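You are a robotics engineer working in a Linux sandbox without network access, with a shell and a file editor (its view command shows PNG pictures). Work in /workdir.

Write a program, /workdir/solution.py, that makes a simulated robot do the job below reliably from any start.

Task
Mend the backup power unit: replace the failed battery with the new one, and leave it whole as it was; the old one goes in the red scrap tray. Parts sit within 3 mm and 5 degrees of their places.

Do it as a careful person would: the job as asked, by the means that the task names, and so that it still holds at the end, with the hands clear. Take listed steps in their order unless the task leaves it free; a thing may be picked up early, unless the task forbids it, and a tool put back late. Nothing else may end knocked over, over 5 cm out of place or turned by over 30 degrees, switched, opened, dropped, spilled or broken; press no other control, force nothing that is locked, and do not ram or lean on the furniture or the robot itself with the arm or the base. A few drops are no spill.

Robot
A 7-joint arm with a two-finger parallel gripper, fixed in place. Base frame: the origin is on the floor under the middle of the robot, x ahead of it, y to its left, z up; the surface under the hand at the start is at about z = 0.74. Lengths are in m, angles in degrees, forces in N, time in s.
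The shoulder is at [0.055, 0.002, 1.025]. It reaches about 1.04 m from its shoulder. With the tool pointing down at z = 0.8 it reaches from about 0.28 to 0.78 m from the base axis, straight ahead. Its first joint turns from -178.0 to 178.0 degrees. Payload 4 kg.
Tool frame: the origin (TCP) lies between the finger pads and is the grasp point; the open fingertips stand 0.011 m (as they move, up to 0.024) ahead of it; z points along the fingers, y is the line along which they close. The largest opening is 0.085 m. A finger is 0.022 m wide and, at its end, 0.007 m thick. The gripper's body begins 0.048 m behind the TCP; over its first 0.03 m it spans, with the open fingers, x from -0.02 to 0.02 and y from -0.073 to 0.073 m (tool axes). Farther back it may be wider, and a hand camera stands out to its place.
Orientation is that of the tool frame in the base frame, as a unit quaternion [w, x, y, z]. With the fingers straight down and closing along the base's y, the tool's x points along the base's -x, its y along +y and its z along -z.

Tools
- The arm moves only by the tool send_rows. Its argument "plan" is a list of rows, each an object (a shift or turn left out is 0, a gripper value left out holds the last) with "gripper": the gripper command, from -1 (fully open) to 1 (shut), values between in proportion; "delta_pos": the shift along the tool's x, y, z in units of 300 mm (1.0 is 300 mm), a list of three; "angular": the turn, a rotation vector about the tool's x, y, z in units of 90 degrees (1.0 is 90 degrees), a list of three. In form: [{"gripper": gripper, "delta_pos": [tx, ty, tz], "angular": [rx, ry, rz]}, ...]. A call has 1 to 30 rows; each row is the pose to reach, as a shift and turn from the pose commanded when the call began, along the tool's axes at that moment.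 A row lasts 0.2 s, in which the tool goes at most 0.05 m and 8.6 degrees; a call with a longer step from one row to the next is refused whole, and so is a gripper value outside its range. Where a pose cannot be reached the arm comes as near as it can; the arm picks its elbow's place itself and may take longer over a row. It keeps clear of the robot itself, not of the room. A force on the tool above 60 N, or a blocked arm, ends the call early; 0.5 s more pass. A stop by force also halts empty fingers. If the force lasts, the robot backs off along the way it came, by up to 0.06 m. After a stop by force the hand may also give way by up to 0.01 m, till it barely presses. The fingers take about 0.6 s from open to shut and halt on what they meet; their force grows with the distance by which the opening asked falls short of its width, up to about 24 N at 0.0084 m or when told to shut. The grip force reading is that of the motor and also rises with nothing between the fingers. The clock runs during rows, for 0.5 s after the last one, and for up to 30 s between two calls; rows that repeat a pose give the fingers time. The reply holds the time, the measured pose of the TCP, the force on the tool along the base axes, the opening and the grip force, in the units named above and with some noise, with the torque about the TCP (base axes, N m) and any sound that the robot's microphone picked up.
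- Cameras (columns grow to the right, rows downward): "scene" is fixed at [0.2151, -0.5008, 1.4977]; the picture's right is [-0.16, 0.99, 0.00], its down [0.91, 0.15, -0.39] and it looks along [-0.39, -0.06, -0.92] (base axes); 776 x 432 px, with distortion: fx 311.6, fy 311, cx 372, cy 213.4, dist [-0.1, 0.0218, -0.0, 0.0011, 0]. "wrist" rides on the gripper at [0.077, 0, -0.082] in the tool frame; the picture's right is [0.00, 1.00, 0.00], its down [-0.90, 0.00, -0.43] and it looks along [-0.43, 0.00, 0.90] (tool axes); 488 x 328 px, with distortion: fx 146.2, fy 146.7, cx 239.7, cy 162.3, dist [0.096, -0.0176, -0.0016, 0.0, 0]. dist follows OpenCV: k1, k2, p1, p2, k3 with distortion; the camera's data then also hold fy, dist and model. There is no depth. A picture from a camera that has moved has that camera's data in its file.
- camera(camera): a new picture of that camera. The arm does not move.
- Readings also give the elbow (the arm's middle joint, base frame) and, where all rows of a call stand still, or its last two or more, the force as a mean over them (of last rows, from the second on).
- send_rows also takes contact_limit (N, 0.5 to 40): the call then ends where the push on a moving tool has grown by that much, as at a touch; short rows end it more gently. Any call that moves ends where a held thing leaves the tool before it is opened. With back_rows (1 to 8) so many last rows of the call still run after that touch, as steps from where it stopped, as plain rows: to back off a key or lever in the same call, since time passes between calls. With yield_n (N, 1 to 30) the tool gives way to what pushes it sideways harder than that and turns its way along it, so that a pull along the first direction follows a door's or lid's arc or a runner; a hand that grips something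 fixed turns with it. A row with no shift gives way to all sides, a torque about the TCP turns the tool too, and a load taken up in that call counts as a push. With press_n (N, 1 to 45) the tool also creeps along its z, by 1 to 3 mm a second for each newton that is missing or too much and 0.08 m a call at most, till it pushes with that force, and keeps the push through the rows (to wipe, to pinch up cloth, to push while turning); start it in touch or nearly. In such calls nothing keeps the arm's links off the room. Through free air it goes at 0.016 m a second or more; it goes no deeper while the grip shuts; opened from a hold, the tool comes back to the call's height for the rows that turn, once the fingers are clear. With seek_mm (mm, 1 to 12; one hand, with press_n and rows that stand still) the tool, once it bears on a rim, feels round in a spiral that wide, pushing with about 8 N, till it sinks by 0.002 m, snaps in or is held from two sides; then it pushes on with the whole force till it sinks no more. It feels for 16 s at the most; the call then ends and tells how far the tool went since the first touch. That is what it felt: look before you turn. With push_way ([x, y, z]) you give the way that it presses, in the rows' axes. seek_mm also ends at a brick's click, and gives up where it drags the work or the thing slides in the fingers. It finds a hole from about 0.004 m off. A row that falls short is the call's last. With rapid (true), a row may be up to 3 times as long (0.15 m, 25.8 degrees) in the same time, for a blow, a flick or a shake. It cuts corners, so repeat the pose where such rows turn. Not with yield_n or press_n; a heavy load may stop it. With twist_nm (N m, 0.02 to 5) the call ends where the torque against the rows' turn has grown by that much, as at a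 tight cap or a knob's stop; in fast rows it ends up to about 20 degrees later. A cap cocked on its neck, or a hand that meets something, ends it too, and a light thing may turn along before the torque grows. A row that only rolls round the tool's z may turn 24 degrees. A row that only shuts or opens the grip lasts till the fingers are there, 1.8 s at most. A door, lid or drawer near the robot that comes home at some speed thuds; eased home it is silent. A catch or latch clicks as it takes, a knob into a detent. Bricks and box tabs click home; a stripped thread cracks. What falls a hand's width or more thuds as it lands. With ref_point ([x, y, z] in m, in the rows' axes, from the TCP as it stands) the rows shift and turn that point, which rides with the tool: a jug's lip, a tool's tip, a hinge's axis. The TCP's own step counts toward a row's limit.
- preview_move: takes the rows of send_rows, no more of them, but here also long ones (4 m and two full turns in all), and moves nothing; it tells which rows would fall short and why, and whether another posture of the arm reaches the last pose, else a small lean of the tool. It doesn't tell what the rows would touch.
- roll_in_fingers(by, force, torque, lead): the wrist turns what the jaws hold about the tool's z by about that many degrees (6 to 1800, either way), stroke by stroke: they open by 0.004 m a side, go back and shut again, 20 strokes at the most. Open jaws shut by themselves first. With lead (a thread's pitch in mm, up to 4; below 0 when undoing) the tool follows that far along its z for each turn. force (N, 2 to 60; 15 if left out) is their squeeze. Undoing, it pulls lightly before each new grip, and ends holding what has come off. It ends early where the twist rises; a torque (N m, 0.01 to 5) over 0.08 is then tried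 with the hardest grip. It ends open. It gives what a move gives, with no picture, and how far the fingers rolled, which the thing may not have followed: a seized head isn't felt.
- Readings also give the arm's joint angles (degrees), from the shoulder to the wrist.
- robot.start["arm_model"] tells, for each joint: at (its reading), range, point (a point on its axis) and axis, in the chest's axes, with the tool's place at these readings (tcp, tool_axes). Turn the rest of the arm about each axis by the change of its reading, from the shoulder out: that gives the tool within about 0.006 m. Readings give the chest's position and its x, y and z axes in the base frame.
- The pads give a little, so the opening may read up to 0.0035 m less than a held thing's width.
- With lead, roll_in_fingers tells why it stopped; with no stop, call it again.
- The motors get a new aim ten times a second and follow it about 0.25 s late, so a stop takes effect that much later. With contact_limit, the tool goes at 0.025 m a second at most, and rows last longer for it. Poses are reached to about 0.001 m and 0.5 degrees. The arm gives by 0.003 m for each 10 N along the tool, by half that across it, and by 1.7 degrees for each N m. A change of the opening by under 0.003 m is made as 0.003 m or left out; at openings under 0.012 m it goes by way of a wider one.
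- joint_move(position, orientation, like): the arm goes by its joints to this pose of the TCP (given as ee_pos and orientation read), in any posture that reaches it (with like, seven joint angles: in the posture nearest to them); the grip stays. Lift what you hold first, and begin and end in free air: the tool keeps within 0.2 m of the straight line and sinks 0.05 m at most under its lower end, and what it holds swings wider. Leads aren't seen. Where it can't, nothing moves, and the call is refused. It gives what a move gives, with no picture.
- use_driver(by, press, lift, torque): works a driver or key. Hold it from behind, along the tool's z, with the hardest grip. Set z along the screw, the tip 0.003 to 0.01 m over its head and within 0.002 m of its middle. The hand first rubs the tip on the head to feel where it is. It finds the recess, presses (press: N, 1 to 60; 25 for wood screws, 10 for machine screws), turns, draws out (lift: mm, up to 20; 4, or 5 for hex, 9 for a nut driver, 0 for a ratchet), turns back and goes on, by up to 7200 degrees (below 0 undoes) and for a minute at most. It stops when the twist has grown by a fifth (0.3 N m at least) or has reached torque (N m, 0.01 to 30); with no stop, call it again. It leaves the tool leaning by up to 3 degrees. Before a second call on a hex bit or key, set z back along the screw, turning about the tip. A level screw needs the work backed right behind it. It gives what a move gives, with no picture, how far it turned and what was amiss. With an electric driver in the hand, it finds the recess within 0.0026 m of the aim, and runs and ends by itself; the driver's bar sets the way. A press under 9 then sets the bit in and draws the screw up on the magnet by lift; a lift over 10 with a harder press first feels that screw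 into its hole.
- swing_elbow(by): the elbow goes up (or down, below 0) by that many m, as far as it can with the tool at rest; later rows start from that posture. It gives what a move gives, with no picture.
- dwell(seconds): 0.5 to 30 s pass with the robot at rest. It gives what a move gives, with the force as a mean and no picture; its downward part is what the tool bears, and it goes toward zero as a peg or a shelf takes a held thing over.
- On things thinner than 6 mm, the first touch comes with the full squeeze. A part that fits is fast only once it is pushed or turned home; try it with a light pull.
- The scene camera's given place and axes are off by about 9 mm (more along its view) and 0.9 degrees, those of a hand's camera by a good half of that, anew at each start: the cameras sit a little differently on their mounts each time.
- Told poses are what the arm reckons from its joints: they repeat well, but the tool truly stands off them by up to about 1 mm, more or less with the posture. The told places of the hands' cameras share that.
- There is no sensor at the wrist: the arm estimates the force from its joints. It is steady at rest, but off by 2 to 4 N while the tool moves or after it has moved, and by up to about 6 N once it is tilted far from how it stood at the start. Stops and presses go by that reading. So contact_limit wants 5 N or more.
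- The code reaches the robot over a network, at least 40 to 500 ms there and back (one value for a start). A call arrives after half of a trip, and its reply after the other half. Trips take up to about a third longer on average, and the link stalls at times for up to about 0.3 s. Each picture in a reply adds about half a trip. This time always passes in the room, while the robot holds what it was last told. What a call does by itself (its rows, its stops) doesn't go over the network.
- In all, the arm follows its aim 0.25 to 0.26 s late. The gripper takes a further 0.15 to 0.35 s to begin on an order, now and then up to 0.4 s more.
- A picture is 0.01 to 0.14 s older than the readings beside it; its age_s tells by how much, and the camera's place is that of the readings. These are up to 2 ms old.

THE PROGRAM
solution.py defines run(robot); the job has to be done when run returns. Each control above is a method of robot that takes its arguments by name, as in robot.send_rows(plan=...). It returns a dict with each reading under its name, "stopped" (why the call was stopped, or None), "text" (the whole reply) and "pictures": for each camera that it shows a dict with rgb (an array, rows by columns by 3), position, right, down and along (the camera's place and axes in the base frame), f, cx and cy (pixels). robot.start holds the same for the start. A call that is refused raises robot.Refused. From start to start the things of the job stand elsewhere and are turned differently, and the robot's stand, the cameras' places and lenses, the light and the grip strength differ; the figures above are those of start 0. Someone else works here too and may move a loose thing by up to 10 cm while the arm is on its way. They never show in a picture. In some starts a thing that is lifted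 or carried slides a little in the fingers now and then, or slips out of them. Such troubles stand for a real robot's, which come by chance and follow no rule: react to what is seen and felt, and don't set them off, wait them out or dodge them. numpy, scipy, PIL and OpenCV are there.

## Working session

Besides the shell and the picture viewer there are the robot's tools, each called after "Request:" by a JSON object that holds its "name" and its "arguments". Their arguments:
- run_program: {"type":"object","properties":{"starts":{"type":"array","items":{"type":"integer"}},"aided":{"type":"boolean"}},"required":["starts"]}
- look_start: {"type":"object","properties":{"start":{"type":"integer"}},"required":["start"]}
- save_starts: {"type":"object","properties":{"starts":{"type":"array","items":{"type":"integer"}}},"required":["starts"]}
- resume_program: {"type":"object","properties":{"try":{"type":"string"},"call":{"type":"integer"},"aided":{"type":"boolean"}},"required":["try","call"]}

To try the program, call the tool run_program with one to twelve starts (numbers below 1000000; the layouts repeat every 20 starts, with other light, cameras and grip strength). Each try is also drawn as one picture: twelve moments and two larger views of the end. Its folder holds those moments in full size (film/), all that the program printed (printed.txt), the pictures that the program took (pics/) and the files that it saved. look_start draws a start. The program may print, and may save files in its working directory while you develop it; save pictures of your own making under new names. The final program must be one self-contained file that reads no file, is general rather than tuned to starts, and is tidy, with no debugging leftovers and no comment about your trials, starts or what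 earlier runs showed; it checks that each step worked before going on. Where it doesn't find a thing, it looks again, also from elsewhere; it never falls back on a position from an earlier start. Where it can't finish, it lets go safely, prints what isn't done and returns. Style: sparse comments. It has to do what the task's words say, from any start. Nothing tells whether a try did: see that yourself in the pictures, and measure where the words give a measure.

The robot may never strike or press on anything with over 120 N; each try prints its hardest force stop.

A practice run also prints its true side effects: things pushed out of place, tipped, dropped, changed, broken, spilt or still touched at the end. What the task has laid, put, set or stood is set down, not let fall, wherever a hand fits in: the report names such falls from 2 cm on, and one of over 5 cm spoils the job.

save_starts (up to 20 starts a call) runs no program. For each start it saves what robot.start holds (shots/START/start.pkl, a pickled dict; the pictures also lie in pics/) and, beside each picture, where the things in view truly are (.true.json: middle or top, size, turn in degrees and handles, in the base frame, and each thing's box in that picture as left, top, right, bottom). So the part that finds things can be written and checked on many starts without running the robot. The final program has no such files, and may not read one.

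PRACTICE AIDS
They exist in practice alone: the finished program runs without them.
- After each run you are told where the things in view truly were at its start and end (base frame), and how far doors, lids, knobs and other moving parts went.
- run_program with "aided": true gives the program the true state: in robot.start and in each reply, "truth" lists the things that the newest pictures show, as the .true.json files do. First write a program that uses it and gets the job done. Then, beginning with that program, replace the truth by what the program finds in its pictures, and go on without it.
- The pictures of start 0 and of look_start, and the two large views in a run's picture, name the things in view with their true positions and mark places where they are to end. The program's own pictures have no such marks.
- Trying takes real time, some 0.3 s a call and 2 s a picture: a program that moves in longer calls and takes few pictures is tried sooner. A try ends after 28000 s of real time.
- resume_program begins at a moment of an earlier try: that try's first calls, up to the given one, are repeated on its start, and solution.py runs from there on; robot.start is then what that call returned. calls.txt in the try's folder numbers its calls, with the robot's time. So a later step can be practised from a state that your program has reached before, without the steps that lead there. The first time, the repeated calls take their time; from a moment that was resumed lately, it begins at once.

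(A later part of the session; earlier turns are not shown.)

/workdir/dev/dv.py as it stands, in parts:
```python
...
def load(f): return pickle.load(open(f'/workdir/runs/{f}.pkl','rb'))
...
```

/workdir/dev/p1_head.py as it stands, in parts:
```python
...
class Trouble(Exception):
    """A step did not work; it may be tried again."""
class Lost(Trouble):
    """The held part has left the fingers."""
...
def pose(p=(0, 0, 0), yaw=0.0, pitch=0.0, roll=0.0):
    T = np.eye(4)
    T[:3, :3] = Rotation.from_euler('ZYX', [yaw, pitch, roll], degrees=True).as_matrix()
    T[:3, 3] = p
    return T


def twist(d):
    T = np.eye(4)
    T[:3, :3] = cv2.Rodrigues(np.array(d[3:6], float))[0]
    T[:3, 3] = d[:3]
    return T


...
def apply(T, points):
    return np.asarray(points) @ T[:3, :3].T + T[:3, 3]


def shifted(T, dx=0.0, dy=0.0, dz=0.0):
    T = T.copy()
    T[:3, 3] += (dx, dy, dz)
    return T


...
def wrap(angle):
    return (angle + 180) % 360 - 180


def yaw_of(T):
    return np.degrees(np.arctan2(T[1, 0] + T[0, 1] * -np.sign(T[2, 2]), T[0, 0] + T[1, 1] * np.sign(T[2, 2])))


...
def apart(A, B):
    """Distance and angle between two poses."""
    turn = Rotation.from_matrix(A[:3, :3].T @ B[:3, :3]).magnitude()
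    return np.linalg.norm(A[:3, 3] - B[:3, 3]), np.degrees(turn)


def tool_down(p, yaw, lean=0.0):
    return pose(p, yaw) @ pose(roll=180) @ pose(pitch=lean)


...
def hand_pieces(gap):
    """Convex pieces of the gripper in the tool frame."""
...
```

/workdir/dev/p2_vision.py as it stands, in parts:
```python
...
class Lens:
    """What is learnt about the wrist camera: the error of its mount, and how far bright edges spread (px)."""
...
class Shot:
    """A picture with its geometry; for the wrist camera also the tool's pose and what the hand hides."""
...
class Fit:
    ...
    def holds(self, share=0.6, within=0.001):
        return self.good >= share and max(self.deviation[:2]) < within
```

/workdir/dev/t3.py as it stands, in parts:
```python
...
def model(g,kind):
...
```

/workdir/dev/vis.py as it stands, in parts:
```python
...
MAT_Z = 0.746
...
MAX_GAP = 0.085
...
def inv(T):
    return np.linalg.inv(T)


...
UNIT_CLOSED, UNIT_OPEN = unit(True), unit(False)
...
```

```bash
cd /workdir/dev; python - <<'E'
from dv import *
for n in range(20):
    st=pickle.load(open(f'../shots/{n}/start.pkl','rb'))
    if n==0: print(st.keys()); print(st['arm_model'])
    am=st['arm_model']
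    s=Shot(st['pictures']['wrist'],Lens())
    J=am['joints'] if 'joints' in am else am
    print(n,st['ee_pos'],(s.tool[:3,3]-st['ee_pos'])*1000,st['chest position'],J[0]['point'],J[1]['point'],st['joint angles'], round(yaw_of(s.tool)))
E
grep -h "seek\|press_n" ../runs/007_start6/calls.txt | head -5; cat ../runs/008_start3/printed.txt | cut -c1-220 | head -40
```

```text
dict_keys(['stopped', 'text', 'clock', 'ee_pos', 'orientation', 'contact_force', 'torque', 'finger_gap', 'grasp_force', 'joint angles', 'elbow', 'chest position', 'chest axes', 'pictures', 'arm_model'])
{'at': [-111.67, 12.92, 19.01, 80.2, -4.17, 87.57, -49.58], 'range': [[-175.0, 175.0], [-126.0, 126.0], [-175.0, 175.0], [2.0, 145.0], [-175.0, 175.0], [-117.0, 117.0], [-175.0, 175.0]], 'point': [[0.06, 0.0, -0.1284], [0.055, 0.002, 0.0], [0.0317, -0.0394, 0.2051], [0.0192, -0.0872, 0.4096], [-0.1109, -0.2499, 0.4003], [-0.1794, -0.3306, 0.3958], [-0.1793, -0.3306, 0.2284]], 'axis': [[0.0, 0.0, 1.0], [0.9293, -0.3692, 0.0], [0.0825, 0.2078, -0.9747], [0.7614, -0.6442, -0.0728], [0.6477, 0.7607, 0.0424], [0.7614, -0.6482, -0.0002], [0.0001, -0.0002, 1.0]], 'slides': [False, False, False, False, False, False, False], 'tcp': [-0.1793, -0.3306, 0.0863], 'tool_axes': [[-1.0, -0.0002, 0.0001], [-0.0002, 1.0, 0.0002], [-0.0001, 0.0002, -1.0]]}
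cover off 0 0 pull heard pop actual [ 0.3  0.  12.4] [-0.3, 0.2, -0.3]
      0.005 [0.1 0.  4.9] [-1.6, 0.4, -0.6] 
      seek 10.0 [ 0.1  0.  -0.3] [-1.3, 0.5, -1.4] snap stopped in row 5: it sank and bears again, or is held from two sides; the commanded pose is now the measured one [('the tool went since the first touch', [-0.0003, 
x [('battery cover', [0.413, -0.273, 0.83], -135.0, 0), ('backup power unit', [0.44, -0.246, 0.784], -135.0, 0)]
cover off 2 0 pull heard pop actual [ 1.8  0.1 11.7] [-2.4, 0.2, -0.3]
      0.005 [1.5 0.5 5.4] [-0.8, -0.5, 1.0] 
      seek 3.0 [ 0.6  0.4 -0.2] [-1.1, 1.7, 0.7] snap stopped in row 5: it sank and bears again, or is held from two sides; the commanded pose is now the measured one [('the tool went since the first touch', [-0.0009, -0
x [('battery cover', [0.413, -0.273, 0.83], -135.0, 0), ('backup power unit', [0.44, -0.246, 0.784], -135.0, 0)]
cover off 0 2 pull heard pop actual [-0.4  1.3 12. ] [-0.8, 0.8, -0.7]
      0.005 [-0.7  1.6  4.8] [-1.7, 1.0, -1.0] 
      seek 7.7 [-0.3  2.1 -0.4] [-0.6, 0.7, 0.5] snap stopped in row 5: it sank and bears again, or is held from two sides; the commanded pose is now the measured one [('the tool went since the first touch', [-0.0002, 0.
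x [('battery cover', [0.411, -0.272, 0.83], -136.0, 0), ('backup power unit', [0.439, -0.245, 0.784], -136.0, 0)]
cover off -2 -2 pull heard pop actual [-2.6 -1.5 11.8] [-1.0, 1.5, -0.8]
      0.005 [-2.4 -2.   6. ] [-0.1, 1.2, 0.6] 
      seek 13.0 [-0.3  4.  -1.3] [-0.2, 0.0, -2.5] snap stopped in row 5: it sank and bears again, or is held from two sides; the commanded pose is now the measured one [('the tool went since the first touch', [-0.0027, 
x [('battery cover', [0.41, -0.271, 0.83], -136.0, 0), ('backup power unit', [0.438, -0.245, 0.784], -136.0, 0)]
plug off 0 0 pull heard pop actual [-0.2 -0.  13.8] [-0.8, 0.6, -0.2]
      0.005 [-0.1 -0.1  8.6] [-3.0, 2.7, 6.8] 
      seek 5.3 [-1.4 -0.  -0.7] [-1.7, 0.0, 0.7] snap stopped in row 5: it sank and bears again, or is held from two sides; the commanded pose is now the measured one [('the tool went since the first touch', [-0.0009, -0
x [('battery link plug', [0.431, -0.249, 0.807], -137.0, 0), ('backup power unit', [0.436, -0.244, 0.784], -137.0, 0)]
plug off 2 0 pull heard pop actual [ 1.3  0.6 12.8] [-0.5, 0.7, -0.8]
      0.005 [ 1.7 -0.7  8.4] [-3.5, 1.1, 11.0] 
      seek 5.1 [-1.3 -0.1 -0.9] [-0.8, 0.8, 2.3] snap stopped in row 5: it sank and bears again, or is held from two sides; the commanded pose is now the measured one [('the tool went since the first touch', [-0.0025, -0
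x [('battery link plug', [0.431, -0.249, 0.807], -137.0, 0), ('backup power unit', [0.436, -0.244, 0.784], -137.0, 0)]
plug off 0 2.5 pull heard pop actual [-0.4  3.  13.8] [-0.4, -0.3, -1.4]
      0.005 [-0.2  2.2  8.4] [-1.0, 1.7, 5.7] 
      seek 6.2 [-1.5  0.9 -1.3] [-0.9, 0.2, 0.7] snap stopped in row 5: it sank and bears again, or is held from two sides; the commanded pose is now the measured one [('the tool went since the first touch', [0.0002, -0.
x [('battery link plug', [0.431, -0.249, 0.807], -137.0, 0), ('backup power unit', [0.436, -0.244, 0.784], -137.0, 0)]
plug off -2 -2 pull heard pop actual [-2.1 -1.8 14.3] [-1.2, 0.4, -0.7]
      0.005 [-2.5 -0.4  6.9] [-5.1, 3.3, 4.4] 
      seek 6.2 [-1.3  0.6 -1.5] [-3.5, 0.4, 0.3] snap stopped in row 5: it sank and bears again, or is held from two sides; the commanded pose is now the measured one [('the tool went since the first touch', [0.0, 0.0015
x [('battery link plug', [0.431, -0.249, 0.807], -137.0, 0), ('backup power unit', [0.436, -0.244, 0.784], -137.0, 0)]
failed off 2 0 pull heard None actual [ 1.6 -0.5 22.5] [-1.9, 1.4, -0.3]
      0.01 [ 1.5 -3.2 21.9] [-3.3, 1.9, 22.0] 
      0.004 [ 1.6 -4.  21.8] [-5.1, 4.6, 33.7] 
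      -0.002 [ 1.4 -6.5 20.6] [-2.9, 0.2, 41.9] 
x [('failed battery', [0.408, -0.271, 0.779], -137.0, 5), ('backup power unit', [0.436, -0.244, 0.784], -137.0, 0)]
failed off -2 0 pull heard None actual [ 1.3 -0.6 22.3] [1.6, 4.5, 11.3]
      0.01 [ 1.6 -4.2 21.7] [-0.4, 6.3, 33.4] 
      0.004 [ 1.6 -4.2 21.6] [-3.4, 8.7, 45.8] Traceback (most recent call last):
  File "<stdin>", line 8, in <module>
KeyError: 0
```

```bash
cd /workdir/dev; python - <<'E'
from dv import *
np.set_printoptions(precision=3)
for n in range(20):
    st=pickle.load(open(f'../shots/{n}/start.pkl','rb'))
    am=st['arm_model']
    s=Shot(st['pictures']['wrist'],Lens())
    P=np.array(am['point'])
    az=np.degrees(np.arctan2(s.tool[1,3]-P[0,1],s.tool[0,3]-P[0,0]))
    print(n,st['ee_pos'],(s.tool[:3,3]-st['ee_pos'])*1000,st['chest position'][2],P[0],np.linalg.norm(P[3]-P[1]).round(3),np.linalg.norm(P[5]-P[3]).round(3),np.round(st['joint angles']), round(yaw_of(s.tool)), round(wrap(yaw_of(s.tool)-az)))
E
cat ../runs/008_start3/solution.py | tail -60; grep -o "stopped[^\"]*" ../runs/*/calls.txt | sort | uniq -c | sort -rn | head
```

```text
0 [-0.1793, -0.3306, 1.111] [ 0.435 -0.597  0.033] 1.0249 [ 0.06   0.    -0.128] 0.421 0.314 [-112.   13.   19.   80.   -4.   88.  -50.] 180 -54
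1 [0.135, -0.4355, 1.0904] [-0.274 -0.196  0.113] 1.025 [ 0.06   0.    -0.128] 0.421 0.314 [-65.  18.  22.  78.  -7.  86. -93.] 180 -100
2 [0.4867, 0.0614, 1.0955] [ 0.883 -0.078  0.378] 1.0249 [ 0.06   0.    -0.128] 0.421 0.314 [-33.  32. -74.  77.  31.  93. 144.] 180 172
3 [0.4372, -0.1413, 1.0565] [0.734 0.297 0.426] 1.0247 [ 0.06   0.    -0.128] 0.421 0.314 [  -0.   14.   26.   90.   -6.   78. -153.] -180 -159
4 [0.3434, -0.3058, 1.0352] [-0.62   0.262 -0.518] 1.0248 [ 0.06   0.    -0.128] 0.421 0.314 [ -47.   16.    0.   90.    0.   74. -133.] 180 -133
5 [0.2266, -0.3907, 1.1001] [-0.49  -0.12   0.109] 1.0248 [ 0.06   0.    -0.128] 0.421 0.314 [ -50.   16.   23.   79.   -6.   86. -107.] 180 -113
6 [0.3304, -0.3193, 1.0391] [-0.083 -0.548 -0.084] 1.0247 [ 0.06   0.    -0.128] 0.421 0.314 [ -49.   16.    1.   89.   -0.   75. -130.] 180 -130
7 [0.4127, -0.2025, 1.1198] [-0.349  0.752 -0.146] 1.0247 [ 0.06   0.    -0.128] 0.421 0.314 [  -9.   13.   28.   79.   -6.   89. -144.] 180 -150
8 [0.4783, -0.0242, 1.0466] [ 0.034 -0.536  0.226] 1.0245 [ 0.06   0.    -0.128] 0.421 0.314 [127. -48.  81.  90.  47.  97. 137.] 180 -177
9 [0.4598, 0.0074, 1.025] [0.31  0.331 0.209] 1.0249 [ 0.06   0.    -0.128] 0.421 0.314 [-43.  26. -65.  93.  24.  77. 154.] 180 179
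10 [0.2077, -0.3817, 1.0596] [ 0.052 -0.749 -0.039] 1.0247 [ 0.06   0.    -0.128] 0.421 0.314 [ -69.   14.    0.   88.    0.   78. -111.] 180 -111
11 [0.3425, -0.3073, 1.0461] [-0.055  0.679 -0.163] 1.0248 [ 0.06   0.    -0.128] 0.421 0.314 [ -48.   15.    0.   88.   -0.   76. -132.] 180 -133
12 [0.4425, 0.0092, 1.0536] [-0.112  0.549 -0.312] 1.0247 [ 0.06   0.    -0.128] 0.421 0.314 [125. -41.  81.  95.  41.  92. 135.] 180 178
13 [0.5163, -0.0158, 1.0393] [ 0.226 -0.46  -0.087] 1.0248 [ 0.06   0.    -0.128] 0.421 0.314 [-40.  36. -68.  80.  33.  85. 153.] 180 -178
14 [0.1744, -0.333, 1.0968] [-0.238 -0.846  0.164] 1.0248 [ 0.06   0.    -0.128] 0.421 0.314 [ -71.    6.    1.   91.   -0.   83. -109.] 180 -109
15 [0.4595, 0.0164, 1.0814] [ 0.298  0.726 -0.308] 1.025 [ 0.06   0.    -0.128] 0.421 0.314 [-46.  39. -92.  85.  39.  95. 138.] -180 178
16 [0.2258, -0.4006, 1.0848] [ 0.254 -0.717 -0.35 ] 1.0248 [ 0.06   0.    -0.128] 0.421 0.314 [ -53.   17.   21.   80.   -6.   84. -106.] 180 -112
17 [0.005, -0.4598, 1.0156] [-0.156 -0.399  0.147] 1.025 [ 0.06   0.    -0.128] 0.421 0.314 [-97.  22.   0.  84.  -0.  74. -83.] -180 -83
18 [0.2944, -0.3532, 1.0986] [ 0.736  0.022 -0.16 ] 1.0248 [ 0.06   0.    -0.128] 0.421 0.314 [ -38.   16.   26.   80.   -7.   86. -117.] 180 -124
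19 [0.1346, -0.3515, 1.106] [-0.131 -0.356 -0.029] 1.0249 [ 0.06   0.    -0.128] 0.421 0.314 [ -78.    6.    0.   89.    0.   85. -102.] 180 -102
        p=r['pictures'][cam]
        cv2.imwrite(f'{name}.png',p['rgb'][...,::-1])
        pickle.dump(dict(r),open(f'{name}.pkl','wb'))
        s.truth={t['name']:t for t in r.get('truth',[]) if 'centre' in t}
        print(name,[(t['name'],t['centre'],t['yaw'],t['tilt']) for t in s.truth.values() if any(k in t['name'] for k in show)])
        return r
def run(robot):
    a=Arm(robot)
    T={t['name']:t for t in robot.start['truth']}
    c=np.array(T['battery cover']['centre']); yaw=T['battery cover']['yaw']+180
    u=np.array([np.cos(np.radians(yaw)),np.sin(np.radians(yaw)),0]); v=np.array([-u[1],u[0],0])
    P=lambda a_,b_,z: np.array([c[0],c[1],z])+a_*u+b_*v
    R=down(yaw+180); R2=down(yaw-90)
    a.rep=lambda:None
    def trial(name,u0,z0,R,offs,lift,seek=True):
        o=lambda: np.round([(a.p-P(u0,0,0))@u*1000,(a.p-P(u0,0,0))@v*1000,(a.p[2]-z0)*1000],1)
        for du,dv in offs:
            for k in range(3):
                a.move(a.cp+[0,0,z0+lift+0.004-a.p[2]],step=0.005); h=a.last.get('heard')
                if a.p[2]>z0+lift: break
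            else: print('stuck'); return
            a.cp=a.p; a.cR=a.R
            a.move(P(u0+du/1000,dv/1000,z0+lift),R,hold=1)
            print(name,'off',du,dv,'pull heard',h,'actual',o(),a.last['contact_force'])
            for d in ((0.005,) if seek else (0.01,0.004,-0.002)):
                a.move(P(u0+du/1000,dv/1000,z0+d),R,step=0.003,hold=1)
                print('     ',d,o(),a.last['contact_force'],a.last.get('heard',''))
            if seek:
                t=a.last['clock']
                a.send([{}]*5,press_n=24,seek_mm=4)
                print('      seek',round(a.last['clock']-t,1),o(),a.last['contact_force'],a.last.get('heard',''),a.last['stopped'],[ (k,w) for k,w in a.last.items() if k not in robot.start and k not in ('heard','mean force') and 'joints' not in k])
            a.shot('x',show=[name,'unit'])
        for k in range(3):
            a.move(a.cp+[0,0,z0+lift+0.004-a.p[2]],step=0.005)
            if a.p[2]>z0+lift: break
        a.cp=a.p; a.cR=a.R
    a.move(P(0.0,0,0.87),R,grip=grip_cmd(0.04))
    a.move(P(0.0,0,0.852),R,hold=1)
    a.grip(1)
    trial('cover',0,0.852,R,[(0,0),(2,0),(0,2),(-2,-2)],0.012)
    a.move(P(0.0,0,0.875),R,step=0.005)
    if a.p[2]<0.87: return
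    a.move(P(0.2,0.135,0.875),R)
    a.move(P(0.2,0.135,0.782),R)
    a.grip(grip_cmd(0.04))
    a.move(P(0.2,0.13,0.87),R)
    a.move(P(0.031,0,0.87),R2,grip=grip_cmd(0.034))
    a.move(P(0.031,0,0.831),R2,step=0.01,hold=1)
    a.grip(1)
    trial('plug',0.031,0.831,R2,[(0,0),(2,0),(0,2.5),(-2,-2)],0.014)
    a.move(P(0.031,0,0.875),R2,step=0.005)
    if a.p[2]<0.87: return
    a.move(P(0.03,0.135,0.875),R2)
    a.move(P(0.03,0.135,0.781),R2)
    a.grip(grip_cmd(0.04))
    a.move(P(0.03,0.13,0.87),R2)
    a.move(P(0,0,0.87),R,grip=grip_cmd(0.053))
    a.move(P(0,0,0.806),R,step=0.01,hold=1)
    a.grip(1)
    trial('failed',0,0.806,R,[(2,0),(-2,0),(0,2),(3.5,0),(0,-3.5)],0.022,seek=False)
```

```bash
cd /workdir/dev; cat > p3_arm.py <<'E'
# ---------------------------------------------------------------- the arm

WRIST_BACK, ARM_LENGTH = 0.31, 0.715


class Arm:
    """Moves the tool from where it is measured to be, and watches over what it holds."""

    def __init__(self, robot):
        self.robot, self.width = robot, None
        start = robot.start
        joints = np.array(start['arm_model']['point']) + start['chest position']
        self.shoulder = np.r_[joints[0, :2], joints[1, 2]]
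        self.offset = Shot(start['pictures']['wrist']).tool[:3, 3] - start['ee_pos']
        self.note(start)

    def note(self, reply):
        self.reply, self.gap = reply, reply['finger_gap']
        self.tool = pose(reply['ee_pos'] + self.offset)
        self.tool[:3, :3] = Rotation.from_quat(np.roll(reply['orientation'], -1)).as_matrix()

    def heard(self, sound):
        return sound in str(self.reply.get('heard'))

    def send(self, plan, **options):
        """Run rows; tells whether they ran to their end."""
        self.note(self.robot.send_rows(plan=plan, **options))
        stopped = self.reply['stopped']
        if self.width and ('left the tool' in str(stopped) or not self.grips(self.width)):
            self.width = None
            raise Lost('it left the fingers')
        return not stopped

    def grips(self, width):
        return abs(self.gap - width + 0.001) < 0.004 and self.reply['grasp_force'] > 3

    def azimuth(self, T):
        return np.degrees(np.arctan2(T[1, 3] - self.shoulder[1], T[0, 3] - self.shoulder[0]))

    def radius(self, T):
        return np.linalg.norm(T[:2, 3] - self.shoulder[:2])

    def roll(self, T):
        """About where the last joint stands with the tool at T."""
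        return wrap(yaw_of(T) - self.azimuth(T))

    def overreach(self, T):
        stretch = np.linalg.norm(T[:3, 3] - WRIST_BACK * T[:3, 2] - self.shoulder) - ARM_LENGTH
        return max(stretch, 0.26 - self.radius(T))

    def within_reach(self, T):
        """T, drawn along its radius to where the arm gets there."""
        for _ in range(40):
            if self.overreach(T) > 0:
                way = (T[:2, 3] - self.shoulder[:2]) / self.radius(T)
                T = shifted(T, *(way * (0.01 if self.radius(T) < 0.35 else -0.01)))
        return T

    def path(self, goal, step):
        """Poses on an arc round the shoulder, turning the way that keeps the last joint in its range."""
        start = self.tool
        swing = wrap(self.azimuth(goal) - self.azimuth(start))
        turn = wrap(yaw_of(goal) - yaw_of(start))
        roll = self.reply['joint angles'][6] + turn - swing
        if abs(roll) > 175:
            turn -= 360 * np.sign(roll)
        lean = Rotation.from_matrix((inv(start) @ pose(yaw=-turn) @ goal)[:3, :3]).as_rotvec()
        first, last = (np.array([self.azimuth(start) + s, self.radius(T), T[2, 3]]) for s, T in ((0, start), (swing, goal)))
        length = np.linalg.norm((last - first) * (np.radians(max(first[1], last[1])), 1, 1))
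        n = int(max(length / step, np.hypot(turn, np.degrees(np.linalg.norm(lean))) / 7.5)) + 1
        for s in np.arange(1, n + 1) / n:
            azimuth, radius, z = first + s * (last - first)
            T = pose(yaw=s * turn) @ start @ twist(np.r_[0, 0, 0, s * lean])
            T[:3, 3] = apply(pose((*self.shoulder[:2], z), azimuth), (radius, 0, 0))
            yield T

    def move(self, goal, step=0.04, gap=None, **options):
        """Go to a pose; tells whether the move ran to its end."""
        poses, base = list(self.path(goal, step)), self.tool
        for i in range(0, len(poses), 22):
            plan = []
            for T in poses[i:i + 22]:
                D = inv(base) @ T
                plan.append({'delta_pos': (D[:3, 3] / 0.3).tolist(),
                             'angular': (Rotation.from_matrix(D[:3, :3]).as_rotvec(degrees=True) / 90).tolist()})
                if gap is not None:
                    plan[-1]['gripper'] = 1 - 2 * gap / MAX_GAP
            if not self.send(plan + plan[-1:], **options):
                return False
            base = T
        return True

    def go(self, goal, step=0.04, gap=None):
        """Go to a pose through free air."""
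        for _ in range(2):
            self.move(goal, step, gap)
            distance, angle = apart(self.tool, goal)
            if distance < 0.008 and angle < 3:
                return
        raise Trouble('the arm did not get to its place')

    def settle(self, goal):
        for _ in range(3):
            if np.linalg.norm(goal[:2, 3] - self.tool[:2, 3]) < 0.0003 and apart(self.tool, goal)[1] < 0.3 \
                    and abs(goal[2, 3] - self.tool[2, 3]) < 0.001:
                return
            self.move(goal, 0.02)

    def open(self, gap):
        self.width = None
        self.send([{'gripper': 1 - 2 * gap / MAX_GAP}])

    def close_on(self, width):
        self.send([{'gripper': 1.0}])
        if not self.grips(width):
            self.send([{'gripper': 1.0}] * 2)
        if self.grips(width):
            self.width = width
        return self.width is not None

    def square_up(self):
        """Bring the arm to its plain posture, elbow up and camera outward, about where it stands."""
        goal = self.within_reach(tool_down(self.tool[:3, 3], self.azimuth(self.tool)))
        if abs(self.reply['joint angles'][2]) > 40:
            try:
                self.note(self.robot.joint_move(position=goal[:3, 3].tolist(),
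                                                orientation=np.roll(Rotation.from_matrix(goal[:3, :3]).as_quat(), 1).tolist(),
                                                like=[self.azimuth(goal), 15, 0, 85, 0, 80, 0]))
            except self.robot.Refused:
                pass


E
cat > t8.py <<'E'
from dv import *
# clearance of the hand model in the bay
def hand_points(gap):
    out=[]
    for piece in hand_pieces(gap):
        ring=piece.reshape(-1,2,3); nxt=np.roll(ring,1,0)
        for s in (0,.33,.67):
            P=ring+s*(nxt-ring)
            out+= [P[:,0],P[:,1],P.mean(1)]
    return np.vstack(out)
def dist(points,model,T):
    q=apply(inv(T),points); B=np.array(model.boxes)
    d=abs(q[:,None]-B[:,0])-B[:,1]
    return (np.linalg.norm(np.maximum(d,0),axis=-1)+np.minimum(d.max(-1),0))
U=pose((0,0,MAT_Z))
for gap in (0.053,0.049,0.043):
  for z in (0.801,0.806,0.809):
    for lean in (0,15):
      T=tool_down((0,0,z),0,lean); P=apply(T,hand_points(gap)); d=dist(P,UNIT_OPEN,U); i,j=np.unravel_index(d.argmin(),d.shape)
      print(gap,z,lean,len(P),'%.1f'%(d.min()*1000),hand_points(gap)[i]*1000,j)
T=tool_down((0.0313,0,0.831),-90); P=apply(T,hand_points(0.034)); print(dist(P,UNIT_OPEN,U).min())
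E
python t8.py
```

```text
0.053 0.801 0 576 1.4 [-13.   -50.46 -22.37] 7
0.053 0.801 15 576 -2.5 [-13.   -50.46 -22.37] 7
0.053 0.806 0 576 4.6 [-13.   -46.5  -20.39] 7
0.053 0.806 15 576 1.5 [-13.   -46.5  -20.39] 7
0.053 0.809 0 576 7.2 [-13.   -43.2  -18.41] 7
0.053 0.809 15 576 3.7 [-13.   -46.5  -20.39] 7
0.049 0.801 0 576 0.6 [-13.   -48.46 -21.64] 7
0.049 0.801 15 576 -1.5 [-13.   -52.54 -23.68] 7
0.049 0.806 0 576 5.1 [-13.   -44.5  -19.66] 7
0.049 0.806 15 576 1.5 [-13.   -48.46 -21.64] 7
0.049 0.809 0 576 7.5 [-13.   -44.5  -19.66] 7
0.049 0.809 15 576 4.4 [-13.   -44.5  -19.66] 7
0.043 0.801 0 576 1.7 [-13.   -49.54 -22.73] 7
0.043 0.801 15 576 -1.5 [-13.   -49.54 -22.73] 7
0.043 0.806 0 576 5.3 [-13.   -45.46 -20.69] 7
0.043 0.806 15 576 2.6 [-13.   -49.54 -22.73] 7
0.043 0.809 0 576 8.1 [-13.   -45.46 -20.69] 7
0.043 0.809 15 576 4.4 [-13.   -45.46 -20.69] 7
0.006704999999999996
```

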